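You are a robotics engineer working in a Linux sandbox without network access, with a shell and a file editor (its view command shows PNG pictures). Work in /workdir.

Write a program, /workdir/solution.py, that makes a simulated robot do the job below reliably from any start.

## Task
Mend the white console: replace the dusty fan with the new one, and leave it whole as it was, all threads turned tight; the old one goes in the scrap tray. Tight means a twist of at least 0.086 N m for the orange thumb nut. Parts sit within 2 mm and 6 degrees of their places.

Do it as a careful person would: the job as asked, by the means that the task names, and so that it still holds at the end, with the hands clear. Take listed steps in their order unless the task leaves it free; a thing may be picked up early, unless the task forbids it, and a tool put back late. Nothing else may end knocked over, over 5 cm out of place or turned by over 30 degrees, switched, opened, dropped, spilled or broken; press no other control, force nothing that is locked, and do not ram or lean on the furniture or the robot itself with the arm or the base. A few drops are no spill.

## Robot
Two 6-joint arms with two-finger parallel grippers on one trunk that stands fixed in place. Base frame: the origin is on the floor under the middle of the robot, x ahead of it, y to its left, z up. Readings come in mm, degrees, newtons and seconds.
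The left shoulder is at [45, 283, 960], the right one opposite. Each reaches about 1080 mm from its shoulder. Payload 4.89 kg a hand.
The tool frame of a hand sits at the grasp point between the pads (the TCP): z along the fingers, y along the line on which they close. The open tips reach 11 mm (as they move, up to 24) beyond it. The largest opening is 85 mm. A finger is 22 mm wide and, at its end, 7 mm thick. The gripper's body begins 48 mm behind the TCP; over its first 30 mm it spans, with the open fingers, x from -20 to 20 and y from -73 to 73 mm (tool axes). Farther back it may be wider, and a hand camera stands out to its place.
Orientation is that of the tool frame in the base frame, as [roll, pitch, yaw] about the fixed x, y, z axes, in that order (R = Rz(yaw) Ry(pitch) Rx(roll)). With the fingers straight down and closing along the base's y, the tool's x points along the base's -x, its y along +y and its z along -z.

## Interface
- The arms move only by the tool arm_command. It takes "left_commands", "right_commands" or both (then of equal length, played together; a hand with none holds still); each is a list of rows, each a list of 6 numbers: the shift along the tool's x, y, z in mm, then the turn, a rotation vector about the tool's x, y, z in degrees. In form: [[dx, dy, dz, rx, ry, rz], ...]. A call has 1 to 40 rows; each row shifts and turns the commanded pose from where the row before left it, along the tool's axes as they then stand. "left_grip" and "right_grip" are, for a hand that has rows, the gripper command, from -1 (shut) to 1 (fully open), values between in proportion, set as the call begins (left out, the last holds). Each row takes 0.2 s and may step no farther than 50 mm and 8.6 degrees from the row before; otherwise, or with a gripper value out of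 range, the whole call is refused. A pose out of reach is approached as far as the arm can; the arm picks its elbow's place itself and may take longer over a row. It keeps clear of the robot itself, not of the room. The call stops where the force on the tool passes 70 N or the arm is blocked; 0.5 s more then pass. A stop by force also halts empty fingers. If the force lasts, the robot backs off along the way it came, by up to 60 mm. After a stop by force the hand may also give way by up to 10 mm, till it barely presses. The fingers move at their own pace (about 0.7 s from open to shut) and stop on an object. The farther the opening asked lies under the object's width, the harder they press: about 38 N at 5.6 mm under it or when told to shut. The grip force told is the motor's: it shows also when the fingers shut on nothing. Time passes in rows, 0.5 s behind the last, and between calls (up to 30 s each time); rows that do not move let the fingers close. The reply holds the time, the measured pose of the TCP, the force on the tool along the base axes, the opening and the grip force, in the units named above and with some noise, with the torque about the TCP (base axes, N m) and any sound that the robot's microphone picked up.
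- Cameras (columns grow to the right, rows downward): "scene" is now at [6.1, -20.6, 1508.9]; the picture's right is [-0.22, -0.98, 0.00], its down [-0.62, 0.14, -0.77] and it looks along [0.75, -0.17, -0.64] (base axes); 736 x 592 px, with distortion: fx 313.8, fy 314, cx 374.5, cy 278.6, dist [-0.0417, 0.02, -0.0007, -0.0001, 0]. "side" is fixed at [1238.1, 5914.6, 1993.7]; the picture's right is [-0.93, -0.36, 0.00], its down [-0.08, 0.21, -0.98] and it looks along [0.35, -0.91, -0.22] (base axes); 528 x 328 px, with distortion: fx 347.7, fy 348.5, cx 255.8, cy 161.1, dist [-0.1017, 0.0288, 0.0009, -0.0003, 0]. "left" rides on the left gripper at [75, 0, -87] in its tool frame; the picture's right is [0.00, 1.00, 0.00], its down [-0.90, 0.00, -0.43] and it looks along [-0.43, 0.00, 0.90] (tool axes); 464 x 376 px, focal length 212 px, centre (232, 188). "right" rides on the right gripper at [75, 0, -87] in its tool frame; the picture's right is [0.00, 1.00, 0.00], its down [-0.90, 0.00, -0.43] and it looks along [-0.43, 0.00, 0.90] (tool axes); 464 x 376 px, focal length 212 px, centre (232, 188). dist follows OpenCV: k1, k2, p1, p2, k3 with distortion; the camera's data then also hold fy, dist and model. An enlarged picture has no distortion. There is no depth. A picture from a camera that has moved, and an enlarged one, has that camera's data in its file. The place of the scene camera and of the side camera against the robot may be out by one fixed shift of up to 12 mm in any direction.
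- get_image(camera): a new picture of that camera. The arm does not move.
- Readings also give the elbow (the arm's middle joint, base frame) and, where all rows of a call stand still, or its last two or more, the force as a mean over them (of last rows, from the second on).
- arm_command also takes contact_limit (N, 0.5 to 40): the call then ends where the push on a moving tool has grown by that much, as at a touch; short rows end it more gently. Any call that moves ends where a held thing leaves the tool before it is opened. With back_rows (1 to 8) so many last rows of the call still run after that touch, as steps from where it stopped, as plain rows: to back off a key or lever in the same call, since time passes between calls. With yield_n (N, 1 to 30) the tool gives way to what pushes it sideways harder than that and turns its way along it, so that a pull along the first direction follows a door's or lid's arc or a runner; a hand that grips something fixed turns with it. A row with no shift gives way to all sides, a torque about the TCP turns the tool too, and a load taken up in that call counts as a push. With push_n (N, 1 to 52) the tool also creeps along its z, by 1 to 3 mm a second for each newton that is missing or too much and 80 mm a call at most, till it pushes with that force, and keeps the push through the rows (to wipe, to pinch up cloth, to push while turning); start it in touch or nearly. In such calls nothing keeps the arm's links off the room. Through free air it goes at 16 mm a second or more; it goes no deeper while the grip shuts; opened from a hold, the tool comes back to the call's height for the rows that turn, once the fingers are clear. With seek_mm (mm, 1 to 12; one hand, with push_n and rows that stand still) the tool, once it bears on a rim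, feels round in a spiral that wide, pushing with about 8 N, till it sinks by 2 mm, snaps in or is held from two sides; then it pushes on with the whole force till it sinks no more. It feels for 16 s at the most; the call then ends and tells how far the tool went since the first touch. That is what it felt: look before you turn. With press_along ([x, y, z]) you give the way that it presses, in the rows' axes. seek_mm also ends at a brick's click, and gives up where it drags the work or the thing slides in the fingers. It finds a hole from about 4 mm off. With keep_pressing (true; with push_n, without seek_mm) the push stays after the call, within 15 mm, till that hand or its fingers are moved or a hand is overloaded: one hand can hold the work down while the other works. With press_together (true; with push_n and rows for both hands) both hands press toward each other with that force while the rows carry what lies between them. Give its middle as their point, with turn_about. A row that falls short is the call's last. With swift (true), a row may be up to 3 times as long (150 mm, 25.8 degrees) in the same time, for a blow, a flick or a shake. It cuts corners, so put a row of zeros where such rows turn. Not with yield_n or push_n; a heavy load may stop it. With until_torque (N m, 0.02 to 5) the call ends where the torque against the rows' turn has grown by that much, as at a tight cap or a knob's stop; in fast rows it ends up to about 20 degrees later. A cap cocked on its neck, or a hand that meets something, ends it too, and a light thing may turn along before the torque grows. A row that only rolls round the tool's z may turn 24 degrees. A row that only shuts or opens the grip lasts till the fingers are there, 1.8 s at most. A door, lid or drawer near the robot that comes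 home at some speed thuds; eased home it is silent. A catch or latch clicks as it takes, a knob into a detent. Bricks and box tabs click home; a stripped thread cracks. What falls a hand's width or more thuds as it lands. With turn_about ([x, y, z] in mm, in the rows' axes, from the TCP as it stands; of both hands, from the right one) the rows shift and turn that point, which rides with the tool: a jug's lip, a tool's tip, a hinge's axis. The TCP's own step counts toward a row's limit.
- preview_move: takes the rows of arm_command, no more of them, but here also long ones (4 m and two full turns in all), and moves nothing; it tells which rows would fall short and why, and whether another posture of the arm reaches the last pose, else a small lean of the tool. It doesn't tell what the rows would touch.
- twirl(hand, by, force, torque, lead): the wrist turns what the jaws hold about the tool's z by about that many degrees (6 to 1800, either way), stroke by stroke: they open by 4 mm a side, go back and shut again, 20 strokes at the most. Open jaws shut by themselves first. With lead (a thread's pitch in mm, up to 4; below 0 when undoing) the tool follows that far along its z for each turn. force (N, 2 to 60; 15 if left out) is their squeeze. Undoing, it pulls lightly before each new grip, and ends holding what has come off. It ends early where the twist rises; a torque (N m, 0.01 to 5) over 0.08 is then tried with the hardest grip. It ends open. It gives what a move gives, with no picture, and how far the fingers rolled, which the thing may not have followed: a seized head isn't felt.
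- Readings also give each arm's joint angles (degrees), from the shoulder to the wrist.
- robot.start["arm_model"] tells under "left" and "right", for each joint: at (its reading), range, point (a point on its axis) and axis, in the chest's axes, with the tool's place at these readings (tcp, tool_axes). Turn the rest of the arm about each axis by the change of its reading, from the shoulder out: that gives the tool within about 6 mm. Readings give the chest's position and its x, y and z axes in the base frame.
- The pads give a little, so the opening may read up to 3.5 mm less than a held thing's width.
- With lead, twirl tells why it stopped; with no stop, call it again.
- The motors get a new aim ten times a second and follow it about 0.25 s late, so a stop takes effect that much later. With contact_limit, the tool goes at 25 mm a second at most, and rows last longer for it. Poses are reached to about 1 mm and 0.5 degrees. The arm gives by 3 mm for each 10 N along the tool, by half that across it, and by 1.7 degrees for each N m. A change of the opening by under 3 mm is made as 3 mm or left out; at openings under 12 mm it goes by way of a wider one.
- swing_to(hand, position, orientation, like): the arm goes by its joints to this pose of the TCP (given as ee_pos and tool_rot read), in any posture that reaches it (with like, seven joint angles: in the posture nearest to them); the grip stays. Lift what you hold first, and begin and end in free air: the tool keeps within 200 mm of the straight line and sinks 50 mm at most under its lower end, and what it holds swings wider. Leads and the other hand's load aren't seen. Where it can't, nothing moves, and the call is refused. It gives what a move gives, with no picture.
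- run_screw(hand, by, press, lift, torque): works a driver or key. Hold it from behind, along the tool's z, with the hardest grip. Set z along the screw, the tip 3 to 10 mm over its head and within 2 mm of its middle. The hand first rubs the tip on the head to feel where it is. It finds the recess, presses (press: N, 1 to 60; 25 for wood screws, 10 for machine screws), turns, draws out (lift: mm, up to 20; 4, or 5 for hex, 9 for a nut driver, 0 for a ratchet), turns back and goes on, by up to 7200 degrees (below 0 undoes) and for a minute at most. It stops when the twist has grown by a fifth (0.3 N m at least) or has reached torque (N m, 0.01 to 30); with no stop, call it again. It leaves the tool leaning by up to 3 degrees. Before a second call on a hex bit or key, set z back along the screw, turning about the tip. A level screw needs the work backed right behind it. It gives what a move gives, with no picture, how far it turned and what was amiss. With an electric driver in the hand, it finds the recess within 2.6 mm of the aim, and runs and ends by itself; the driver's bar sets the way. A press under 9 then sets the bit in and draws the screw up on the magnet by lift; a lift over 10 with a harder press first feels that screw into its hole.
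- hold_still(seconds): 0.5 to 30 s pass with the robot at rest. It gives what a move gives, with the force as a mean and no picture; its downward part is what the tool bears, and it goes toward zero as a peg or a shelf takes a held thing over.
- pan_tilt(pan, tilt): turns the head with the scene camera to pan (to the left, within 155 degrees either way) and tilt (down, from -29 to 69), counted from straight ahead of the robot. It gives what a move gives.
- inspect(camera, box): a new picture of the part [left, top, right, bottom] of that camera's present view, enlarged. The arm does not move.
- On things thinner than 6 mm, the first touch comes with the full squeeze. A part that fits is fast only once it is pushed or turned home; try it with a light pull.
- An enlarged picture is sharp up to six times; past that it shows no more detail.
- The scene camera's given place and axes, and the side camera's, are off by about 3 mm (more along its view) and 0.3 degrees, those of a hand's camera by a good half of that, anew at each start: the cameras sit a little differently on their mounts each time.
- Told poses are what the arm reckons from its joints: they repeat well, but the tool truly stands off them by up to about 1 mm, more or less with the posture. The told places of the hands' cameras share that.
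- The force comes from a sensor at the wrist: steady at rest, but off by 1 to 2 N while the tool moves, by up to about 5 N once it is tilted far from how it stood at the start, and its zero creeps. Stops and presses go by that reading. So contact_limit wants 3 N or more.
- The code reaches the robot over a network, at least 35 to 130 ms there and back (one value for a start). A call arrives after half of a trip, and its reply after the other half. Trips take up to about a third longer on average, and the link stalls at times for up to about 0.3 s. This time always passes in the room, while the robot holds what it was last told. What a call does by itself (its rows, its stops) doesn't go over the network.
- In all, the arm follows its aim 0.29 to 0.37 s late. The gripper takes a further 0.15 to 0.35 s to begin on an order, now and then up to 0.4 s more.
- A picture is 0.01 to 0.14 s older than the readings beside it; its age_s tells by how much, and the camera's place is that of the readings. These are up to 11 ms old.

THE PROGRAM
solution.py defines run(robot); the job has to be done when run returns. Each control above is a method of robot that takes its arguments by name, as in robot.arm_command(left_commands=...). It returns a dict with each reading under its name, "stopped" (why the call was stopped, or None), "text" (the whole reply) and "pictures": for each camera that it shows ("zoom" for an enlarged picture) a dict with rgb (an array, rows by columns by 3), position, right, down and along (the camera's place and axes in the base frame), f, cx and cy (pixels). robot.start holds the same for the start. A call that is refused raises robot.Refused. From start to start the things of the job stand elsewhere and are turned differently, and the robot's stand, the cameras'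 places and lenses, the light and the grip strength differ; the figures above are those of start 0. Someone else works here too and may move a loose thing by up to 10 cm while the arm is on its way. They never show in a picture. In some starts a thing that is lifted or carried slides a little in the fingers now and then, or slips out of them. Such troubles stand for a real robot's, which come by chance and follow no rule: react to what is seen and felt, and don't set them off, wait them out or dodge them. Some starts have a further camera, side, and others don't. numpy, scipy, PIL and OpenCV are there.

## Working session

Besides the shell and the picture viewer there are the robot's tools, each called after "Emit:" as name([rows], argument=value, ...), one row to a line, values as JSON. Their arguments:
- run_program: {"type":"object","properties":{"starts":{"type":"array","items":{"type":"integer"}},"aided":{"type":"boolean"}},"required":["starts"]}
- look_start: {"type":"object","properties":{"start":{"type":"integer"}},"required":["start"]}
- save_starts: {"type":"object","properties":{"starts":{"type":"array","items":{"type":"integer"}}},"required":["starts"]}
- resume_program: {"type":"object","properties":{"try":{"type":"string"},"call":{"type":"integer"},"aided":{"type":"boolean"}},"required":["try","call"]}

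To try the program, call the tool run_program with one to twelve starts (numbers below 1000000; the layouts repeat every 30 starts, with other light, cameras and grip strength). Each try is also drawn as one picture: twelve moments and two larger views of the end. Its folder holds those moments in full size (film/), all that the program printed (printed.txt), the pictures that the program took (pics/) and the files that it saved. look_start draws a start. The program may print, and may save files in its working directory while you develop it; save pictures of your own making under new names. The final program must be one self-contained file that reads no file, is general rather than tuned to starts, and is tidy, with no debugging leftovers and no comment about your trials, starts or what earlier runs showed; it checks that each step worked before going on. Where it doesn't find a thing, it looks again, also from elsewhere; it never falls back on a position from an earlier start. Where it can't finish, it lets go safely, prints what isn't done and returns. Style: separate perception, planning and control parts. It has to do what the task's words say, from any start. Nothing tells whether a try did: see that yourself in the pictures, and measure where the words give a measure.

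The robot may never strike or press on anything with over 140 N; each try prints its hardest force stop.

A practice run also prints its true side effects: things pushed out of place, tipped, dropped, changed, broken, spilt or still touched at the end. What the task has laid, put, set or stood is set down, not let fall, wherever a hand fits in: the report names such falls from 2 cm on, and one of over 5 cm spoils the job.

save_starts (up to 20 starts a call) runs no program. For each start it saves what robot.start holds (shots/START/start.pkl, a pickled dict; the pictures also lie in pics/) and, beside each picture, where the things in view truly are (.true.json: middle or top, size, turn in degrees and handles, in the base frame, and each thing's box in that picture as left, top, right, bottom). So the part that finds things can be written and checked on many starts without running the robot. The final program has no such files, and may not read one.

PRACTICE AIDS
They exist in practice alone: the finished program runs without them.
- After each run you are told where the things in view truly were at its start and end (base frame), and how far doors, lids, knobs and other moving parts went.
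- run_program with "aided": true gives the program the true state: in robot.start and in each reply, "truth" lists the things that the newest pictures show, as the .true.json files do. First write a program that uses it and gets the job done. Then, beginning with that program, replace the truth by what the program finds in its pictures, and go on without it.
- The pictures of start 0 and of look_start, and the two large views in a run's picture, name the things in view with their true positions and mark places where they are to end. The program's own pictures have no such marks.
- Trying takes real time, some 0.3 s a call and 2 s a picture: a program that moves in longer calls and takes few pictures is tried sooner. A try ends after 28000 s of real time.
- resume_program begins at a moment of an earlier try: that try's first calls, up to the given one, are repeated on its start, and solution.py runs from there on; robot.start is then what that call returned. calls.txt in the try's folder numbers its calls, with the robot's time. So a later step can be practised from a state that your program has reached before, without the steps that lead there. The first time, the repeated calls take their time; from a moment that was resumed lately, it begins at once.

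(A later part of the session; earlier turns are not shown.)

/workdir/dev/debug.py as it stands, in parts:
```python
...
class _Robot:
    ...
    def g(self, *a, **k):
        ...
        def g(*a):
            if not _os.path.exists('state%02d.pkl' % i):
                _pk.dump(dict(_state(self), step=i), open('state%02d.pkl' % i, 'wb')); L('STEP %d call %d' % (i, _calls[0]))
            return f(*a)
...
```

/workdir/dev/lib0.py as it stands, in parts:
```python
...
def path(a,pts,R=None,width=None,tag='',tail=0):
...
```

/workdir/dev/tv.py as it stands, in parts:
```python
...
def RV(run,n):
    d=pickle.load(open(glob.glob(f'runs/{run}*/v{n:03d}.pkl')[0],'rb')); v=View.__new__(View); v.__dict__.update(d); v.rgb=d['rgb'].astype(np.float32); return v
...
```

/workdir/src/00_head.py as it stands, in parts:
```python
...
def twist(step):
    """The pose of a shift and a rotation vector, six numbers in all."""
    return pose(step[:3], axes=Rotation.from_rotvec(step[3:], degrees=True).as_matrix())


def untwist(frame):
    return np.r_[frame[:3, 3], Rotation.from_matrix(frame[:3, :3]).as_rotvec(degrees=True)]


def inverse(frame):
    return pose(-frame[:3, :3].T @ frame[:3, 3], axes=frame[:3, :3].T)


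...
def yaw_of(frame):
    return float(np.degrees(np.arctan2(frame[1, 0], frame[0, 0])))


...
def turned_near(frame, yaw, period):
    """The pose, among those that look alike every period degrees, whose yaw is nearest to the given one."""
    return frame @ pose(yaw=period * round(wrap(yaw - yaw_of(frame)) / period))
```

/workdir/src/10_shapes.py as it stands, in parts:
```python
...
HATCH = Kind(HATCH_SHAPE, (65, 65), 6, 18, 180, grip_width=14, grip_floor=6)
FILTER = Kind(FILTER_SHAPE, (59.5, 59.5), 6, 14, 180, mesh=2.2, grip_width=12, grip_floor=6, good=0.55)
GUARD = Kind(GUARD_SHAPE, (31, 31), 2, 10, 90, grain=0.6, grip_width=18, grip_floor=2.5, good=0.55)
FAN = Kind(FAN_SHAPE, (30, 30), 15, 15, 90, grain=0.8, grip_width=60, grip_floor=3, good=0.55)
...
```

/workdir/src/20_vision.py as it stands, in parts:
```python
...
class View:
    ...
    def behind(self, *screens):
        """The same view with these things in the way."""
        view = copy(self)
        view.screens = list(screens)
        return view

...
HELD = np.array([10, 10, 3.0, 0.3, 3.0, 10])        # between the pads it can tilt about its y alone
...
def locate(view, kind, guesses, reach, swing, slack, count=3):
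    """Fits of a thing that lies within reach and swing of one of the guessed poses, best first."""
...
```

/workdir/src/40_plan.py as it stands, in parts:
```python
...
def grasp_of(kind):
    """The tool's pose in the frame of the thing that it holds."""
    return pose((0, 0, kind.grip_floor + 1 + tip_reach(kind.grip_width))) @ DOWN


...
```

View /workdir/start0/pics/000_scene.png

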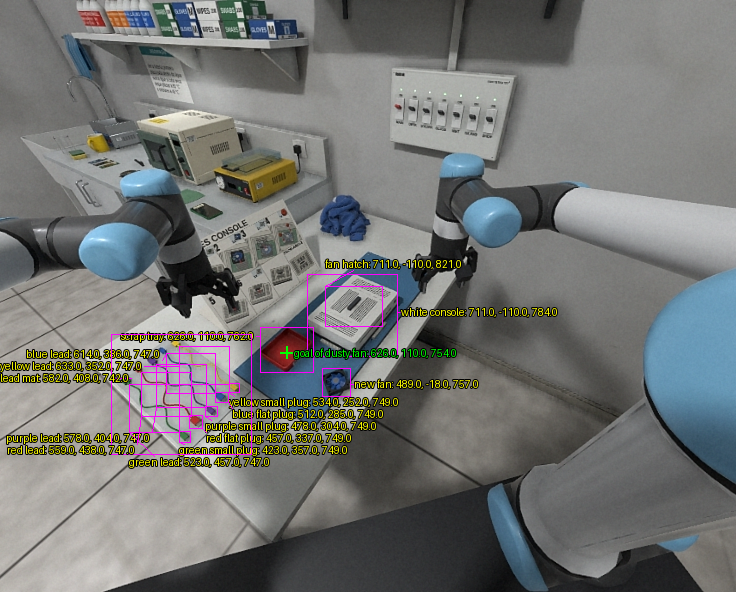

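```bash
cd /workdir && dev/full 020_start10 'STEP 2 ' 'STEP 5 ' 190 | head -120
```

```text
STEP 2 call 21
take_out hatch t37 #21
take hatch t37 #21
  #22 t40  n6 {'t_grip': 1.0} [ 0.9  -1.27 49.8 ] y0.37 t0.12 j66 F [-0.2, 1.3, -0.3] Tz 0.0 w 85.2 0.1 
    fit v7 CONSOLE [ 0.18 -0.12 -0.05] y-0.02 t0.01 vs guess [ 0.18 -0.12 -0.05  0.01  0.   -0.02] q [0.98] seen 0.96 0.1s
    fit v7 HATCH [ 0.07  0.01 -6.04] y-0.00 t0.07 vs guess [ 0.07  0.01 -0.04 -0.02  0.07 -0.  ] q [1.0, 0.27, 0.25] seen 0.91 0.1s
close_on hatch t40 #23
  #24 t42  n1 {'t_grip': -0.41} [ 0.31  0.43 41.85] y-0.11 t0.34 j67 F [-0.6, 0.8, 0.7] Tz -0.01 w 24.8 0.1 
  #25 t45  n5 {'_limit': 6} [ 0.26  0.52 24.95] y-0.11 t0.34 j67 F [-0.5, -0.2, 0.7] Tz -0.01 w 24.8 0.0 
  #26 t46  n1 {'t_grip': -1.0} [ 0.33  0.45 25.95] y-0.11 t0.34 j67 F [-0.4, 0.3, 0.4] Tz 0.01 w 14.0 41.9 
    held [-0.43  0.   -0.58 -0.1   0.2   0.1 ]
  #27 t48  n3 {'_limit': 20} [-0.1   0.58 33.75] y-0.11 t0.34 j67 F [-0.4, -0.1, -0.9] Tz -0.01 w 14.0 41.2  heard: pop
      TRUE fan hatch [-0.69  1.25  2.55] y0.19 t0.12 tilt 0 {}
  #28 t48  n1 {} [ 0.01  0.28 49.35] y-0.11 t0.34 j67 F [0.5, 0.4, -0.6] Tz -0.01 w 14.0 41.7 
      TRUE fan hatch [-0.01  0.53 17.55] y0.19 t0.12 tilt 0 {}
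lay_aside  t48 #28
  #29 t51  n10 {} [-440.55  -11.75   51.13] y-0.11 t0.41 j99 F [0.0, 0.8, -0.5] Tz 0.0 w 14.0 42.0 
      TRUE fan hatch [-441.91  -11.57   18.83] y0.19 t0.12 tilt 1 {}
measure_held  t51 #29
      TRUE fan hatch [-441.21  -10.86   18.83] y0.19 t0.12 tilt 1 {}
    fit v8 HATCH [-443.13  -11.79   19.18] y-0.11 t0.71 vs guess [-2.32 -0.1   0.14  0.01  0.08 -0.14] q [0.9, 0.89, 0.8] seen 0.58 0.1s
    fit v8 HATCH [-440.91  -11.79   19.15] y-0.11 t0.71 vs guess [ 0.23 -0.1   3.13  0.    6.08 -0.14] q [0.95, 0.95, 0.95, 0.95] seen 0.57 0.5s
    held [-2.74 -0.1  -0.44 -0.09  0.28 -0.03]
set_down  t51 #30
  #31 t53  n2 {} [-436.2   -11.51  -15.66] y-0.11 t0.43 j98 F [0.4, 0.0, 0.3] Tz 0.0 w 14.0 41.9 
      TRUE fan hatch [-436.86  -10.77  -47.16] y0.19 t0.12 tilt 0 {}
  #32 t56  n12 {'_limit': 4.0} [-436.65  -10.84  -46.66] y-0.11 t0.40 j99 F [0.0, 0.7, 0.6] Tz 0.02 w 14.0 41.6 stopped in row 10 touch
      TRUE fan hatch [-436.81  -10.73  -78.16] y0.19 t0.12 tilt 0 {}
  #33 t57  n1 {'t_grip': -0.41} [-436.65  -10.98  -46.66] y-0.11 t0.84 j99 F [0.0, 0.8, -0.5] Tz 0.01 w 24.8 0.0 
  #34 t58  n1 {} [-436.55  -11.01  -16.96] y-0.11 t0.84 j99 F [-0.1, 0.2, -0.3] Tz -0.02 w 24.8 0.1 
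STEP 3 call 34
take_out dust filter t58 #34
take dust filter t58 #34
  #35 t59  n2 {} [-436.8   -11.24   49.44] y-0.11 t0.84 j99 F [0.1, 0.0, -0.2] Tz -0.02 w 24.8 0.1 
  #36 t62  n10 {'t_grip': 1.0} [ 0.01  1.69 49.05] y0.09 t0.31 j67 F [0.5, -0.1, 0.9] Tz 0.0 w 85.2 0.2 
      TRUE dust filter [  0.05   0.57 -17.45] y0.19 t0.12 tilt 0 {}
    fit v9 CONSOLE [0.05 0.18 0.03] y-0.02 t0.06 vs guess [ 0.05  0.18  0.03 -0.01 -0.06 -0.02] q [1.0] seen 0.95 0.1s
    fit v9 FILTER [ -0.31  -0.   -17.37] y-0.00 t0.08 vs guess [-0.31 -0.    0.63 -0.06 -0.06 -0.  ] q [0.98, 0.29, 0.28] seen 1.00 0.1s
close_on dust filter t62 #37
  #38 t63  n1 {'t_grip': -0.46} [-0.32 -0.52 25.91] y0.01 t0.63 j67 F [-0.4, 0.2, 1.0] Tz 0.01 w 23.2 0.0 
  #39 t65  n3 {'_limit': 6} [-0.24 -0.58 13.91] y0.01 t0.63 j67 F [0.2, -0.3, 0.2] Tz -0.01 w 23.2 0.0 
  #40 t66  n1 {'t_grip': -1.0} [-0.39 -0.44 14.01] y0.11 t0.63 j67 F [0.8, 1.0, 0.7] Tz 0.02 w 12.0 41.8 
    held [-0.27  0.   -0.01  0.1   0.6  -0.11]
  #41 t68  n4 {'_limit': 20} [-0.18 -0.1  28.31] y0.01 t0.63 j67 F [-0.4, -0.2, -0.6] Tz -0.01 w 12.0 41.3 
      TRUE dust filter [-0.03  0.37 -3.48] y0.21 t0.08 tilt 0 {}
  #42 t68  n1 {} [-0.26 -0.06 49.51] y0.01 t0.48 j67 F [0.1, 0.3, 0.1] Tz -0.01 w 12.0 41.3 
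      TRUE dust filter [-0.04  0.34 17.52] y0.21 t0.08 tilt 0 {}
lay_aside  t68 #42
  #43 t70  n6 {} [260.78 -32.47  49.99] y0.11 t0.24 j50 F [-0.6, -0.3, -0.3] Tz 0.0 w 12.0 41.1 
      TRUE dust filter [261.01 -31.93  17.59] y0.21 t0.08 tilt 0 {}
measure_held  t70 #43
      TRUE dust filter [260.3  -31.23  17.59] y0.21 t0.08 tilt 1 {}
    fit v10 FILTER [265.86 -32.62  18.03] y-0.01 t0.66 vs guess [ 5.85 -0.11 -0.29  0.06  0.07 -0.08] q [0.69, 0.51, 0.28] seen 0.61 0.1s
    fit v10 FILTER [259.41 -32.65  18.29] y-0.08 t0.42 vs guess [-0.29 -0.14  2.95  0.09  5.76 -0.15] q [0.52, 0.51, 0.51, 0.51] seen 0.63 0.6s
    held [ 5.58 -0.12 -0.36  0.16  0.67 -0.2 ]
set_down  t70 #44
  #45 t72  n3 {} [252.18 -30.87  -6.11] y0.11 t0.44 j51 F [-0.4, 0.7, 0.4] Tz 0.01 w 12.0 41.5 
      TRUE dust filter [252.54 -30.47 -38.41] y0.21 t0.08 tilt 0 {}
  #46 t75  n12 {'_limit': 4.0} [252.76 -31.4  -35.61] y0.11 t0.44 j51 F [0.1, -0.1, 0.7] Tz 0.0 w 12.0 42.4 stopped in row 10 touch
      TRUE dust filter [252.56 -30.43 -67.41] y0.21 t0.08 tilt 0 {}
  #47 t76  n1 {'t_grip': -0.46} [252.76 -31.4  -35.61] y0.11 t0.44 j51 F [0.0, -0.4, 0.3] Tz 0.01 w 22.8 0.1 
  #48 t77  n1 {} [253.03 -31.29  -5.71] y0.11 t0.44 j51 F [0.1, -0.1, -0.5] Tz 0.0 w 22.8 0.2 
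STEP 4 call 48
take_out first nut t77 #48
take first nut t77 #48
  #49 t78  n2 {} [252.86 -31.37  49.39] y0.11 t0.44 j51 F [0.6, 0.9, -0.5] Tz 0.0 w 22.8 0.1 
  #50 t80  n6 {'t_grip': 1.0} [ 0.17 -1.33 51.61] y0.01 t0.31 j67 F [0.1, -0.1, 0.1] Tz -0.01 w 85.2 0.0 
      TRUE fan guard [ -0.02   0.4  -26.48] y0.21 t0.08 tilt 0 {}
      TRUE orange thumb nut [-24.67 -24.44 -24.53] y0.21 t0.08 tilt 0 {}
      TRUE orange thumb nut [ 24.64  25.24 -24.44] y0.21 t0.08 tilt 0 {}
      TRUE dusty fan [ -0.01   0.42 -41.48] y0.21 t0.08 tilt 0 {}
    fit v11 CONSOLE [-0.41  0.14 -0.02] y0.04 t0.03 vs guess [-0.41  0.14 -0.02 -0.    0.03  0.04] q [1.0] seen 0.96 0.1s
    fit v12 NUT [-24.9  -25.08 -25.  ] y-0.00 t0.00 vs guess [ 0.1  -0.08  0.    0.    0.   -0.  ] q [0.95, 0.36, 0.19] seen 0.77 0.0s
unscrew first nut t80 #52
  #53 t82  n1 {'t_grip': 1.0} [-23.99 -24.74  49.28] y0.08 t0.26 j68 F [-0.1, -0.8, 0.4] Tz -0.01 w 85.2 0.0 
  #54 t83  n5 {} [-24.7  -24.32  49.98] y-100.63 t0.27 j168 F [-0.2, 0.7, -0.6] Tz 0.0 w 85.2 0.0 
  #55 t85  n1 {'t_grip': -0.36} [-25.3  -25.48  14.28] y-100.43 t0.34 j168 F [0.2, -0.3, 0.4] Tz 0.02 w 26.8 0.1 
  #56 t86  n3 {} [-25.01 -24.91  13.98] y-100.43 t0.34 j168 F [-0.9, 0.4, -0.5] Tz -0.02 w 26.8 0.0 
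  #57 t88  n4 {'_limit': 6} [-25.64 -25.53   0.78] y-100.43 t0.35 j168 F [0.6, -0.1, -0.1] Tz 0.01 w 26.8 0.2 
  #58 t92  n15 {'t_grip': -1.0} [-25.14 -25.46   1.28] y-124.23 t0.00 j-168 F [-0.5, -0.2, 2.3] Tz -0.03 w 15.6 41.4 
      TRUE orange thumb nut [-24.27 -24.57 -23.52] y-21.83 t0.10 tilt 0 {}
  #59 t96  n15 {'t_grip': -0.44} [-25.28 -25.6    0.98] y-100.63 t0.04 j168 F [-0.1, 0.1, 0.6] Tz 0.01 w 24.4 0.1 
  #60 t100  n15 {'t_grip': -1.0} [-25.14 -25.46   1.58] y-124.23 t0.23 j-168 F [1.1, -0.2, 2.6] Tz 0.0 w 15.2 42.1 
      TRUE orange thumb nut [-24.27 -24.57 -23.52] y-48.83 t0.10 tilt 0 {}
  #61 t104  n15 {'t_grip': -0.44} [-24.72 -25.03   0.88] y-100.73 t0.06 j168 F [-0.1, 0.6, 0.4] Tz 0.01 w 24.4 0.1 
      TRUE orange thumb nut [-24.27 -24.57 -23.52] y-49.83 t0.10 tilt 0 {}
  #62 t109  n15 {'t_grip': -1.0} [-24.72 -25.03   1.48] y-124.13 t0.10 j-168 F [-0.5, 0.3, 3.1] Tz -0.03 w 16.0 41.8 
      TRUE orange thumb nut [-24.27 -24.57 -22.52] y-72.83 t0.10 tilt 0 {}
  #63 t113  n15 {'t_grip': -0.44} [-24.93 -25.1    2.28] y-100.53 t0.22 j168 F [0.6, 0.6, 0.3] Tz 0.0 w 24.8 0.0 
  #64 t117  n15 {'t_grip': -1.0} [-25.07 -24.97   3.18] y-124.23 t0.10 j-168 F [-0.5, 0.5, 2.9] Tz -0.01 w 14.8 42.1 
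      TRUE fan guard [ -0.3    0.96 -26.46] y0.17 t0.10 tilt 0 {}
      TRUE orange thumb nut [-24.27 -24.57 -22.52] y-99.83 t0.10 tilt 0 {}
      TRUE dusty fan [ -0.29   0.98 -41.46] y0.17 t0.10 tilt 0 {}
  #65 t121  n15 {'t_grip': -0.44} [-24.86 -25.32   2.38] y-100.53 t0.20 j168 F [0.1, 0.3, 0.7] Tz -0.01 w 24.0 0.1 
  #66 t125  n15 {'t_grip': -1.0} [-24.93 -25.25   3.28] y-124.23 t0.14 j-168 F [0.7, -0.7, 3.2] Tz 0.0 w 16.0 41.9 
      TRUE orange thumb nut [-24.98 -23.87 -21.52] y-124.83 t0.10 tilt 0 {}
  #67 t126  n2 {} [-24.93 -25.25   3.28] y-124.43 t0.14 j-168 F [0.6, 0.4, -4.1] Tz 0.02 w 16.0 41.9 
      TRUE orange thumb nut [-24.27 -24.58 -21.52] y-124.83 t0.10 tilt 0 {}
  #68 t131  n15 {'t_grip': -0.44} [-24.79 -25.39   3.38] y-100.63 t0.18 j168 F [0.4, 0.2, -0.3] Tz 0.0 w 23.6 0.1 
  #69 t135  n15 {'t_grip': -1.0} [-25.   -25.04   3.98] y-124.33 t0.14 j-168 F [-0.6, 0.1, 2.4] Tz -0.02 w 14.8 42.0 
      TRUE orange thumb nut [-24.98 -23.87 -20.52] y-147.83 t0.10 tilt 0 {}
  #70 t136  n2 {} [-25.   -25.04   3.98] y-124.63 t0.10 j-168 F [0.1, 0.7, -5.3] Tz 0.01 w 14.8 41.8 
      TRUE orange thumb nut [-24.27 -24.58 -20.52] y-147.83 t0.10 tilt 0 {}
  #71 t141  n15 {'t_grip': -0.44} [-24.79 -24.97   3.98] y-100.53 t0.13 j168 F [0.6, -0.5, 0.0] Tz 0.0 w 24.0 0.0 
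  #72 t145  n15 {'t_grip': -1.0} [-25.   -25.32   4.28] y-124.23 t0.10 j-168 F [0.0, 0.1, -0.5] Tz -0.01 w 16.0 41.7 
      TRUE orange thumb nut [-24.98 -25.29 -20.52] y-171.83 t0.10 tilt 0 {}
  #73 t146  n2 {} [-24.65 -25.39   6.38] y-124.23 t0.10 j-168 F [0.8, 0.3, -0.4] Tz -0.01 w 16.0 41.4 
      TRUE orange thumb nut [-24.98 -25.29 -18.52] y-171.83 t0.10 tilt 0 {}
  #74 t147  n3 {'_limit': 20} [-24.87 -25.62  16.78] y-124.23 t0.10 j-168 F [1.0, 0.6, 0.2] Tz -0.01 w 16.0 41.8 
      TRUE orange thumb nut [-24.99 -25.3   -7.52] y-171.83 t0.10 tilt 0 {}
  #75 t148  n1 {} [-25.47 -24.96  49.48] y-124.33 t0.10 j-168 F [0.5, 0.2, -0.5] Tz -0.01 w 16.0 41.6 
      TRUE orange thumb nut [-25.73 -24.64  24.48] y-171.83 t0.10 tilt 0 {}
lay_aside  t148 #75
  #76 t151  n10 {} [-25.4  -24.89  49.58] y-0.03 t0.13 j68 F [0.2, -0.5, -0.7] Tz 0.0 w 14.8 42.1 
      TRUE orange thumb nut [-25.73 -24.64  24.48] y-68.83 t0.10 tilt 0 {}
  #77 t152  n4 {} [-163.59  -64.34   49.99] y0.07 t0.20 j77 F [0.0, 0.4, -0.3] Tz 0.0 w 14.8 41.4 
      TRUE orange thumb nut [-163.5   -63.96   25.29] y-68.83 t0.10 tilt 0 {}
measure_held  t152 #77
      TRUE orange thumb nut [-164.2   -64.66   25.29] y-68.83 t0.10 tilt 0 {}
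    fit v13 NUT [-163.47  -64.72   24.43] y1.57 t0.17 vs guess [ 0.25 -0.05  0.    0.   -0.    1.48] q [0.81, 0.27, 0.26] seen 0.64 0.0s
```

```bash
cd /workdir && cat > dev/t2.py <<'EOF'
exec(open('dev/tv.py').read())
import re,os
# held views in the logs with the last truth before them
NAMES={'hatch':('fan hatch',HATCH),'dust filter':('dust filter',FILTER),'guard':('fan guard',GUARD),'new fan':('new fan',FAN),'dusty fan':('dusty fan',FAN)}
def held_views(run):
    last={}; out=[]; prev=''
    for l in open(f'runs/{run}/log.txt'):
        m=re.match(r'\s+TRUE (.*?) \[(.*?)\] y(\S+) t\S+ tilt (\S+)',l)
        if m: last[m[1]]=(np.array(m[2].split(),float),float(m[3]),m[4])
        m=re.match(r'\s+fit v(\d+) (HATCH|FILTER|GUARD|FAN)',l)
        if m and int(m[1]) not in [o[0] for o in out]:
            v=RV(run,int(m[1]))
            if v.load in NAMES and NAMES[v.load][1] is globals()[m[2]]: out.append((int(m[1]),v,last.get(NAMES[v.load][0])))
    return out
def held_fit(view,kind,held):
    view,guess=view.behind(),view.tool@held
    slid=[guess@twist(np.r_[0,0,-drop,0,tilt,0]) for drop in (0,3,6) for tilt in (0,-6,6)]
    fits=locate(view,kind,slid,10,6,HELD,count=2)
    def dev(f): return untwist(inverse(guess)@turned_near(f.place,yaw_of(guess),kind.period))
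    fits=[f for f in fits if abs((inverse(view.tool)@f.place)[1,3])<1.5]
    fits.sort(key=lambda f:0.006*np.abs(dev(f)).sum()-f.merit)
    return fits,dev
if __name__=='__main__':
  for run in sorted(os.path.basename(d) for d in glob.glob('runs/020*')):
    for n,v,tr in held_views(run):
        kind=NAMES[v.load][1]
        t=time.process_time()
        fits,dev=held_fit(v,kind,inverse(grasp_of(kind)))
        f=fits[0]; c=inverse(v.console)@f.place
        others=[(round(g.merit,2),np.round(dev(g)[[0,2,4]],1).tolist()) for g in fits if np.abs(dev(g)-dev(f)).max()>1.5][:2]
        print(run,n,v.load,'q%.2f'%f.merit,dev(f),'err',(c[:3,3]-tr[0]) if tr else None,tr and tr[2],others,'%.1fs'%(time.process_time()-t))
EOF
python3 dev/t2.py
```

```text
020_start0 8 hatch q0.92 [-1.11  0.05 -1.38  0.17  0.12 -0.02] err [ 0.68  0.37 -0.35] 0 [(0.84, [2.0, -1.3, -0.0]), (0.84, [2.1, -1.4, 0.2])] 0.6s
020_start1 22 dusty fan q0.94 [ 0.67 -0.03  0.32 -0.07 -0.21  0.04] err [ 0.83 -1.45  2.36] 0 [(0.69, [1.4, -1.6, 0.3]), (0.53, [1.8, -2.7, 0.5])] 0.4s
020_start1 27 new fan q0.84 [ 0.83 -0.05 -0.21  0.15  0.16 -0.27] err [ 1.94  0.53 -0.89] 0 [(0.54, [0.5, -1.0, 2.1]), (0.42, [4.8, -2.1, 6.0])] 0.4s
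020_start1 32 guard q0.71 [-0.76  0.18 -1.27  0.04  2.06  0.37] err [238.86  70.74  87.88] 0 [(0.69, [-0.4, -1.2, 0.2]), (0.69, [-0.2, -1.6, 0.0])] 0.5s
020_start1 33 guard q0.79 [-0.44 -0.08 -0.93 -0.15  0.15  0.06] err [239.12  70.56  88.23] 0 [(0.75, [-0.7, -1.2, 2.3]), (0.74, [-0.5, -1.8, 2.6])] 0.6s
020_start1 77 dust filter q0.90 [ 0.84  0.02  0.12  0.03 -0.02 -0.13] err [420.23 -16.09  98.47] 0 [(0.62, [-11.0, 0.1, 0.0]), (0.61, [-11.0, 0.1, -0.0])] 0.5s
020_start1 78 dust filter q0.68 [ 0.38 -1.35  0.55 -0.44  3.57  0.17] err [478.21 -37.5   87.3 ] 13 [(0.57, [0.8, -3.5, 4.9]), (0.52, [0.8, 2.1, 0.9])] 0.5s
020_start1 81 dust filter q0.90 [-0.86 -0.12 -0.89 -0.16  0.44 -0.24] err [-0.77  0.7  34.83] 0 [(0.63, [-11.1, -0.8, 0.6]), (0.63, [-11.1, -0.8, 0.6])] 0.5s
020_start10 8 hatch q0.95 [-0.52 -0.1  -0.44 -0.09  0.26 -0.04] err [ 0.3  -0.93  0.33] 1 [(0.9, [-3.4, -0.4, 0.3]), (0.89, [3.8, -0.5, 0.3])] 0.6s
020_start10 10 dust filter q0.90 [-0.5  -0.08 -0.25 -0.    0.48 -0.28] err [-0.52 -1.37  0.55] 1 [(0.38, [0.4, 0.0, -3.5])] 0.6s
020_start10 19 guard q0.81 [-0.71 -0.04 -0.3   0.07  1.95  0.  ] err [ 0.02 -0.93 -0.5 ] 1 [(0.77, [-0.6, 0.2, 0.4]), (0.76, [-0.5, 0.1, 0.2])] 0.6s
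020_start10 23 dusty fan q0.93 [ 0.64 -0.09  0.3  -0.22 -0.13 -0.04] err [-0.24 -0.79 -0.59] 0 [(0.4, [2.3, -0.5, 2.4]), (0.4, [4.0, 1.2, -8.0])] 0.4s
020_start10 28 new fan q0.85 [ 0.81 -0.04 -0.08  0.18  0.12 -0.27] err [-0.2  -0.45  0.01] 1 [(0.45, [2.6, -1.0, 2.7]), (0.37, [2.4, -0.7, 3.4])] 0.4s
020_start10 33 guard q0.79 [-0.44 -0.08 -0.93 -0.15  0.15  0.06] err [ 0.49 -0.19 -1.09] 0 [(0.75, [-0.7, -1.2, 2.3]), (0.74, [-0.5, -1.8, 2.6])] 0.6s
020_start10 74 dust filter q0.88 [-0.35 -0.17  0.41 -0.17  0.11 -0.12] err [ 0.25 -0.4   0.38] 0 [(0.63, [-10.2, 0.4, 0.3]), (0.63, [-10.2, 0.4, 0.4])] 0.5s
020_start10 75 dust filter q0.84 [-1.27 -0.17  0.89 -0.27  5.46 -0.16] err [-1.07 -0.82  5.4 ] 5 [(0.36, [2.6, -4.4, -3.1]), (0.3, [1.4, 0.3, -2.2])] 0.5s
020_start10 77 dust filter q0.90 [ 0.84  0.02  0.12  0.03 -0.02 -0.13] err [ 0.   -0.91 -0.51] 0 [(0.62, [-11.0, 0.1, 0.0]), (0.61, [-11.0, 0.1, -0.0])] 0.5s
020_start10 78 dust filter q0.68 [ 0.38 -1.35  0.55 -0.44  3.57  0.17] err [-0.84 -1.53  6.57] 4 [(0.57, [0.8, -3.5, 4.9]), (0.52, [0.8, 2.1, 0.9])] 0.5s
020_start10 81 dust filter q0.90 [-0.86 -0.12 -0.89 -0.16  0.44 -0.24] err [-0.26 -0.69 -0.33] 0 [(0.63, [-11.1, -0.8, 0.6]), (0.63, [-11.1, -0.8, 0.6])] 0.5s
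020_start10 82 dust filter q0.88 [-1.81 -0.05 -2.95 -0.07  5.9  -0.21] err [-0.95 -0.58  5.88] 6 [(0.48, [-1.3, -1.8, 3.8]), (0.46, [5.8, -4.1, 6.7])] 0.5s
020_start10 84 dust filter q0.88 [-0.26 -0.11 -0.04 -0.11 -0.15 -0.2 ] err [-0.51 -0.84  0.27] 0 [(0.62, [-10.4, -0.1, 0.2]), (0.56, [0.2, 2.6, -4.7])] 0.5s
020_start10 89 hatch q0.96 [ 0.   -0.03 -5.8  -0.01 -0.06 -0.15] err [ 0.72 -0.63 -1.  ] 0 [(0.9, [-2.2, -5.8, 0.0]), (0.9, [-2.2, -5.8, 0.0])] 0.6s
020_start13 8 hatch q0.97 [ 0.3   0.26  0.21 -0.04 -0.16 -0.01] err [-0.01 -0.14  0.32] 1 [(0.92, [-2.1, 0.2, -0.1]), (0.92, [3.5, 0.2, -0.1])] 0.6s
020_start13 10 dust filter q0.88 [ 1.29  0.13 -0.98 -0.49 -0.09  0.  ] err [ 0.02 -0.22  0.29] 0 [(0.62, [-5.4, -0.9, -0.1]), (0.61, [-5.4, -0.8, -0.5])] 0.5s
020_start13 19 guard q0.82 [-0.37  0.27  0.01  0.   -0.31 -0.03] err [-0.65 -0.25 -0.4 ] 1 [(0.82, [-0.5, -0.6, 1.6]), (0.68, [-0.5, -1.3, 3.2])] 0.6s
020_start13 23 dusty fan q0.94 [-0.22  0.23 -0.02 -0.25  0.46 -0.18] err [-0.54 -0.41  0.03] 1 [(0.44, [1.4, -0.8, 3.0]), (0.36, [-1.6, 0.6, -2.0])] 0.4s
020_start13 28 new fan q0.86 [-0.25  0.23 -0.3  -0.2   0.17  0.25] err [ 0.1  -0.05 -0.31] 0 [(0.42, [0.2, 0.2, -1.8]), (0.42, [1.2, -0.9, 3.1])] 0.4s
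020_start13 33 guard q0.81 [ 0.56  0.24 -0.31 -0.08 -0.24  0.1 ] err [397.22 -32.56  -1.2 ] 0 [(0.82, [0.4, -0.8, 1.4]), (0.81, [0.3, -0.9, 2.0])] 0.6s
020_start13 59 dust filter q0.89 [ 0.9   0.29 -0.94 -0.06 -0.1  -0.  ] err [-0.8  -0.37  0.59] 0 [(0.63, [-8.9, -1.0, -0.0]), (0.63, [-8.9, -1.0, 0.0])] 0.5s
020_start13 62 hatch q0.97 [-0.59  0.24  0.18 -0.02  0.31 -0.  ] err [ 0.35  0.11 -0.18] 0 [(0.92, [2.1, 0.2, 0.3]), (0.92, [2.1, 0.2, 0.3])] 0.6s
020_start5 7 hatch q0.95 [-0.79 -0.4   1.22 -0.12  0.05 -0.2 ] err [-0.18 -0.16  0.77] 0 [(0.89, [-2.3, 1.2, 0.1]), (0.89, [-2.4, 1.2, 0.0])] 0.6s
020_start5 9 dust filter q0.83 [-0.95 -0.45  0.25 -0.26  0.33 -0.02] err [-0.29 -0.16  1.74] 0 [(0.56, [-7.6, 0.3, 0.4]), (0.56, [-7.6, 0.3, 0.4])] 0.5s
020_start7 7 hatch q0.94 [ 0.22 -0.11  0.16 -0.09  0.05 -0.11] err [-0.19  0.54 -0.41] 0 [(0.9, [4.6, 0.2, 0.1]), (0.89, [4.6, 0.2, 0.1])] 0.6s
020_start7 9 dust filter q0.86 [-0.57 -0.18 -0.58 -0.18  0.08 -0.12] err [0.01 0.48 1.14] 0 [(0.62, [-7.3, -0.5, 0.1]), (0.62, [-7.3, -0.5, 0.1])] 0.5s
020_start7 18 guard q0.83 [ 0.66 -0.1  -0.72  0.05  1.13  0.11] err [ 0.71  0.57 -0.72] 0 [(0.81, [0.8, -0.2, -0.6]), (0.8, [0.8, -0.2, -0.5])] 0.6s
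020_start7 22 dusty fan q0.96 [-1.28 -0.12 -5.41 -0.03 -1.42 -0.11] err [0.82 0.18 0.45] 1 [(0.37, [1.0, -6.6, 2.1]), (0.26, [-8.7, -1.1, -0.8])] 0.4s
020_start7 27 new fan q0.88 [-0.58 -0.13 -5.08  0.01 -0.57 -0.11] err [ 1.01  0.09 -0.24] 1 [(0.49, [-1.6, -4.2, 1.4]), (0.41, [-4.3, -0.8, 2.5])] 0.4s
020_start7 35 guard q0.81 [-1.21 -0.16 -0.14 -0.02  1.79 -0.57] err [ 0.12  0.92 -1.22] 0 [(0.8, [-1.1, 0.4, 0.1]), (0.73, [-0.3, -0.9, -0.9])] 0.6s
020_start7 61 dust filter q0.88 [-0.26 -0.17 -4.99 -0.04 -0.07 -0.13] err [0.41 0.13 0.32] 0 [(0.62, [-10.8, -5.0, -0.0]), (0.62, [-10.8, -5.0, -0.0])] 0.5s
```

```bash
cd /workdir && dev/full 020_start13 'STEP 10 ' 'STEP 11 ' 170 | grep -v "TRUE \(fan\|new\|dus\)" | head -90; cat runs/022_start10/printed.txt | cut -c1-220 | head -30
```

```text
STEP 10 call 191
put_in second nut t328 #191
take second nut t328 #191
find second nut t328 #191
  #192 t330  n3 {'t_grip': 1.0} [-100.72  -36.91   50.02] y0.35 t0.20 j72 F [0.3, 0.4, -1.3] Tz -0.03 w 85.1 0.1 
  #194 t331  n2 {'t_grip': 1.0} [-175.54  -35.99   50.22] y-0.15 t0.40 j79 F [1.0, 0.7, -0.6] Tz -0.01 w 85.1 0.0 
    fit v36 NUT [-170.44  -34.62  -77.83] y-0.01 t0.13 vs guess [ 5.68  1.28  0.    0.    0.   -0.01] q [0.41, 0.39, 0.12] seen 0.57 0.0s
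    fit v37 NUT [-172.15  -35.15  -77.83] y0.10 t0.13 vs guess [ 3.96  0.75  0.   -0.   -0.    0.1 ] q [0.34, 0.28, 0.1] seen 0.77 0.0s
    fit v36 NUT [-176.09  -34.84  -67.82] y-0.00 t0.13 vs guess [ 0.02  1.08  0.    0.   -0.   -0.  ] q [0.83, 0.48, 0.44] seen 0.57 0.0s
    fit v37 NUT [-176.38  -35.16  -67.83] y0.00 t0.13 vs guess [-0.28  0.75 -0.   -0.    0.    0.  ] q [0.94, 0.33, 0.12] seen 0.77 0.0s
    fit v36 NUT [-176.09  -34.91  -63.83] y2.79 t0.13 vs guess [ 0.01  1.01 -0.    0.   -0.    2.79] q [0.94, 0.94, 0.42] seen 0.57 0.0s
    fit v37 NUT [-177.89  -35.21  -63.82] y10.49 t0.13 vs guess [-1.79  0.71 -0.    0.    0.   10.49] q [0.95, 0.94, 0.34] seen 0.78 0.0s
close_on second nut t331 #195
  #196 t333  n2 {'t_grip': -0.36} [-176.77  -35.43  -28.48] y-0.15 t0.08 j79 F [-0.1, 0.3, -0.4] Tz 0.0 w 27.6 0.1 
  #197 t334  n3 {} [-176.7   -35.22  -28.38] y-0.05 t0.08 j79 F [-0.5, 1.0, -0.1] Tz -0.02 w 27.6 0.1 
  #198 t335  n4 {'_limit': 6} [-176.58  -34.91  -42.18] y-0.05 t0.08 j79 F [0.1, 1.1, -0.3] Tz 0.0 w 27.6 0.0 
  #199 t337  n1 {'t_grip': -1.0} [-176.58  -34.91  -42.18] y-0.05 t0.08 j79 F [0.1, 0.9, -0.6] Tz 0.01 w 16.0 35.0 
      TRUE orange thumb nut [-175.84  -34.8   -66.38] y-47.95 t0.13 tilt 1 {}
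    held [ 0.23  0.   -0.05  0.1  -0.    0.05]
  #200 t338  n2 {'_limit': 20} [-176.58  -34.77  -38.98] y-0.05 t0.13 j79 F [-0.1, 0.3, -0.2] Tz -0.01 w 16.0 35.0 
      TRUE orange thumb nut [-175.83  -34.8   -63.38] y-47.95 t0.13 tilt 1 {}
  #201 t339  n2 {} [-176.53  -35.42   50.72] y-0.05 t0.08 j79 F [0.2, 0.5, -1.8] Tz -0.03 w 16.0 34.8 
      TRUE orange thumb nut [-175.71  -34.96   26.62] y-47.95 t0.13 tilt 1 {}
lower_into_seat second nut t339 #201
  #202 t340  n5 {} [25.16 25.92 50.06] y-0.05 t0.08 j66 F [-0.3, 0.8, -1.0] Tz -0.02 w 16.0 34.9 
      TRUE orange thumb nut [25.05 26.03 25.46] y-47.95 t0.13 tilt 1 {}
      TRUE orange thumb nut [26.47 26.03 25.45] y-47.95 t0.13 tilt 1 {}
measure_held  t340 #203
    fit v39 NUT [26.74 26.1  23.7 ] y1.22 t0.12 vs guess [ 0.92  0.35 -0.   -0.   -0.    1.27] q [0.77, 0.29, 0.27] seen 0.72 0.0s
    held [ 1.15  0.36 -0.05  0.1  -0.    0.32]
    fit v38 CONSOLE [ 0.9   0.44 -0.07] y-0.01 t0.04 vs guess [ 0.9   0.44 -0.07 -0.    0.04 -0.01] q [0.95] seen 0.37 0.1s
!! lower_into_seat Mishap the second nut is off the middle of the fingers
!! put_in Mishap the second nut is off the middle of the fingers
put_in second nut t340 #204
lay_aside  t340 #204
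  #205 t342  n5 {} [-177.09  -37.54   50.17] y-0.13 t0.11 j79 F [-0.5, 0.3, -0.5] Tz -0.02 w 16.0 34.7 
      TRUE orange thumb nut [-176.61  -36.85   25.57] y-47.93 t0.11 tilt 1 {}
measure_held  t342 #205
      TRUE orange thumb nut [-177.32  -37.56   25.57] y-47.93 t0.11 tilt 1 {}
    fit v40 NUT [-176.25  -37.53   24.61] y0.23 t0.15 vs guess [ 0.02 -0.01  0.   -0.   -0.    0.  ] q [0.85, 0.27, 0.27] seen 0.72 0.0s
    held [ 1.17  0.35 -0.04  0.09 -0.    0.32]
set_down  t342 #206
  #207 t344  n2 {} [-179.04  -36.79  -11.83] y-0.03 t0.10 j79 F [-0.4, 0.6, -0.5] Tz -0.03 w 16.0 35.1 
      TRUE orange thumb nut [-178.78  -36.04  -36.43] y-47.93 t0.11 tilt 1 {}
  #208 t346  n12 {'_limit': 4.0} [-178.15  -36.38  -43.03] y-0.03 t0.20 j79 F [-0.7, 0.3, 0.2] Tz -0.01 w 16.0 34.9 stopped in row 10 touch
      TRUE orange thumb nut [-177.39  -35.98  -67.43] y-47.93 t0.11 tilt 1 {}
  #209 t347  n1 {'t_grip': -0.36} [-178.15  -36.38  -43.03] y-0.03 t0.20 j79 F [-0.3, 0.2, -0.1] Tz -0.01 w 26.8 0.1 
      TRUE orange thumb nut [-177.39  -35.98  -67.43] y-47.93 t0.11 tilt 0 {}
  #210 t348  n1 {} [-178.2   -37.35  -13.43] y-0.03 t0.20 j79 F [-0.4, 0.0, -0.9] Tz 0.02 w 26.8 0.0 
take second nut t348 #210
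find second nut t348 #210
  #211 t349  n2 {} [-178.36  -36.83   50.57] y-0.03 t0.10 j79 F [-0.4, 0.3, -0.9] Tz -0.02 w 26.8 0.1 
  #212 t351  n2 {'t_grip': 1.0} [-102.07  -35.96   49.52] y-0.03 t0.24 j73 F [-0.5, 0.9, -0.8] Tz 0.0 w 85.1 0.1 
  #214 t352  n2 {'t_grip': 1.0} [-176.88  -36.9    50.37] y-0.14 t0.34 j79 F [0.8, -0.1, -0.9] Tz -0.02 w 85.1 0.1 
    fit v41 NUT [-172.05  -36.23  -77.95] y-0.00 t0.11 vs guess [ 4.95 -0.13  0.    0.    0.   -0.  ] q [0.38, 0.09, 0.06] seen 0.57 0.0s
    fit v42 NUT [-173.78  -36.43  -77.94] y-0.07 t0.11 vs guess [ 3.22 -0.34  0.   -0.   -0.   -0.07] q [0.37, 0.29, 0.07] seen 0.77 0.0s
    fit v41 NUT [-177.72  -36.45  -67.94] y0.00 t0.11 vs guess [-0.73 -0.33 -0.    0.   -0.    0.  ] q [0.83, 0.83, 0.38] seen 0.57 0.0s
    fit v42 NUT [-178.03  -36.4   -67.94] y-0.11 t0.11 vs guess [-1.04 -0.29  0.   -0.    0.   -0.11] q [0.92, 0.92, 0.32] seen 0.77 0.0s
    fit v41 NUT [-177.72  -36.46  -63.94] y-7.90 t0.11 vs guess [-0.73 -0.33 -0.    0.   -0.   -7.9 ] q [0.95, 0.91, 0.34] seen 0.57 0.0s
    fit v42 NUT [-179.54  -36.45  -63.94] y-4.46 t0.11 vs guess [-2.55 -0.32 -0.   -0.    0.   -4.46] q [0.94, 0.93, 0.31] seen 0.77 0.0s
close_on second nut t352 #215
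  #216 t354  n2 {'t_grip': -0.36} [-177.85  -36.26  -28.73] y-0.13 t0.04 j79 F [-0.1, 0.4, -1.0] Tz 0.01 w 27.2 0.0 
  #217 t355  n4 {'_limit': 6} [-178.01  -36.09  -42.53] y-0.13 t0.04 j79 F [-0.2, 0.2, -0.2] Tz 0.0 w 27.2 0.1 
  #218 t357  n1 {'t_grip': -1.0} [-177.94  -36.02  -42.53] y-0.13 t0.04 j79 F [0.0, 0.1, -0.3] Tz 0.01 w 16.0 34.6 
      TRUE orange thumb nut [-177.39  -35.98  -65.43] y-48.93 t0.11 tilt 2 {}
    held [-0.08  0.    0.19  0.1  -0.    0.14]
  #219 t358  n2 {'_limit': 20} [-177.79  -36.03  -38.03] y-0.13 t0.04 j79 F [-0.2, 0.7, -0.6] Tz -0.01 w 16.0 34.8 
      TRUE orange thumb nut [-177.38  -35.99  -61.43] y-48.93 t0.11 tilt 2 {}
  #220 t359  n2 {} [-177.87  -37.04   49.07] y-0.13 t0.10 j79 F [0.0, 0.5, -1.1] Tz -0.02 w 16.0 34.8 
      TRUE orange thumb nut [-178.03  -36.86   25.57] y-48.93 t0.11 tilt 2 {}
lower_into_seat second nut t359 #220
  #221 t360  n5 {} [24.71 26.69 50.24] y-0.03 t0.10 j66 F [-0.1, 0.4, -0.6] Tz -0.01 w 16.0 34.9 
      TRUE orange thumb nut [24.84 26.31 26.54] y-48.93 t0.11 tilt 2 {}
      TRUE orange thumb nut [25.55 27.01 26.54] y-48.93 t0.11 tilt 2 {}
measure_held  t360 #222
    fit v44 NUT [26.86 26.88 24.16] y2.83 t0.07 vs guess [ 1.65  0.45  0.   -0.   -0.    2.78] q [0.74, 0.27, 0.26] seen 0.71 0.0s
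    held [ 1.58  0.46  0.19  0.1  -0.   -0.09]
    fit v43 CONSOLE [-0.25 -0.15 -0.1 ] y-0.02 t0.02 vs guess [-0.25 -0.15 -0.1   0.02 -0.   -0.02] q [1.0] seen 0.37 0.1s
!! lower_into_seat Mishap the second nut is off the middle of the fingers
!! put_in Mishap the second nut is off the middle of the fingers
put_in second nut t360 #223
lay_aside  t360 #223
  #224 t362  n5 {} [-176.68  -37.84   49.88] y-0.12 t0.06 j79 F [0.2, -0.3, -1.1] Tz -0.01 w 16.0 34.6 
      TRUE orange thumb nut [-177.05  -37.45   26.69] y-48.92 t0.09 tilt 2 {}
measure_held  t362 #224
    fit v45 NUT [-175.24  -37.74   24.2 ] y-3.33 t0.08 vs guess [ 0.01  0.01  0.   -0.   -0.   -3.15] q [0.66, 0.28, 0.21] seen 0.71 0.0s
    held [ 1.59  0.47  0.19  0.1  -0.   -0.24]
set_down  t362 #225
  #226 t363  n2 {} [-178.71  -36.34  -11.71] y0.48 t0.04 j78 F [-0.4, 0.0, -1.0] Tz -0.01 w 16.0 34.8 
      TRUE orange thumb nut [-178.52  -35.95  -35.31] y-47.92 t0.09 tilt 2 {}
[-209.44  -39.52  -67.35] y45.18 t0.07 tilt 1 [-208.08  -39.76  -41.85] y-0.92 t0.17
(0, 0) at [0.1  0.52 4.  ] [0.4, 0.4, -0.2] [ 24.76  25.52 -20.31] y45.19 t0.07 tilt 0
(0.7, 0) at [0.2  0.29 3.8 ] [-0.5, -0.2, -0.6] [ 24.76  25.52 -20.31] y45.19 t0.07 tilt 0
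(-0.7, 0) at [-0.04  0.34  4.1 ] [0.4, 0.9, 0.2] [ 24.76  25.52 -20.31] y45.19 t0.07 tilt 0
(0, 0.7) at [-0.04  0.19  3.9 ] [0.7, 0.1, 0.2] [ 24.76  25.52 -20.31] y45.19 t0.07 tilt 0
(0, -0.7) at [-0.06  0.03  4.  ] [3.0, 0.9, 0.0] [ 24.76  25.52 -20.31] y45.19 t0.07 tilt 0
(1.4, 0) at [ 2.1  -0.58  8.  ] [-0.4, -0.2, 0.8] [ 26.88  24.82 -16.31] y45.19 t0.07 tilt 0
    seek 7s [-0.36 -0.18  3.7 ] [0.9, 0.8, 0.5] [ 24.76  25.52 -20.31] y45.19 t0.07 tilt 0 stopped in row 2 (right hand): it sank and bears again, or is held from two sides; the commanded pose is now the measured one ['t
(-1.4, 0) at [-1.07 -0.33  7.1 ] [0.4, -0.5, 0.2] [ 23.34  25.51 -17.31] y45.19 t0.07 tilt 0
    seek 6s [-0.37  0.15  4.1 ] [-1.1, -0.9, 1.7] [ 24.76  25.52 -20.31] y45.19 t0.07 tilt 0 stopped in row 2 (right hand): it sank and bears again, or is held from two sides; the commanded pose is now the measured one [
(0, 1.4) at [0.52 0.9  7.9 ] [-0.8, 0.0, 0.3] [ 25.46  26.23 -16.31] y45.19 t0.07 tilt 0
    seek 5s [-0.53 -0.07  3.9 ] [0.9, 0.3, 0.8] [ 24.05  24.81 -20.31] y45.19 t0.07 tilt 0 stopped in row 2 (right hand): it sank and bears again, or is held from two sides; the commanded pose is now the measured one ['t
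(0, -1.4) at [-0.17 -0.99  7.1 ] [0.7, 0.8, -0.1] [ 24.76  24.11 -17.31] y45.19 t0.07 tilt 0
    seek 6s [-0.41 -0.08  3.71] [-0.1, -0.1, -0.5] [ 24.76  25.52 -20.31] y45.19 t0.07 tilt 1 stopped in row 2 (right hand): it sank and bears again, or is held from two sides; the commanded pose is now the measured one 
(2.1, 0) at [2.37 0.67 7.71] [-0.6, 0.1, 1.3] [ 26.87  26.23 -16.31] y45.19 t0.07 tilt 0
    seek 8s [-0.39 -0.54  3.6 ] [1.2, 0.8, 0.9] [ 24.05  24.81 -20.31] y45.19 t0.07 tilt 0 stopped in row 2 (right hand): it sank and bears again, or is held from two sides; the commanded pose is now the measured one ['t
(0, 2.1) at [0.38 2.41 7.61] [-0.4, -0.4, 0.5] [ 25.45  27.64 -16.31] y45.19 t0.07 tilt 0
    seek 7s [-0.67 -0.21  3.8 ] [0.6, 0.4, 0.6] [ 24.05  24.81 -20.31] y45.19 t0.07 tilt 0 stopped in row 2 (right hand): it sank and bears again, or is held from two sides; the commanded pose is now the measured one ['t
(-2.8, 0) at [-2.8   0.01  7.5 ] [-0.1, 0.1, 0.8] [ 21.93  25.51 -16.31] y45.19 t0.07 tilt 0
    seek 7s [-0.67 -0.31  3.8 ] [0.7, 0.9, 1.5] [ 24.05  24.81 -20.31] y45.19 t0.07 tilt 0 stopped in row 2 (right hand): it sank and bears again, or is held from two sides; the commanded pose is now the measured one ['t
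time 468.8 calls 273 views 4
```

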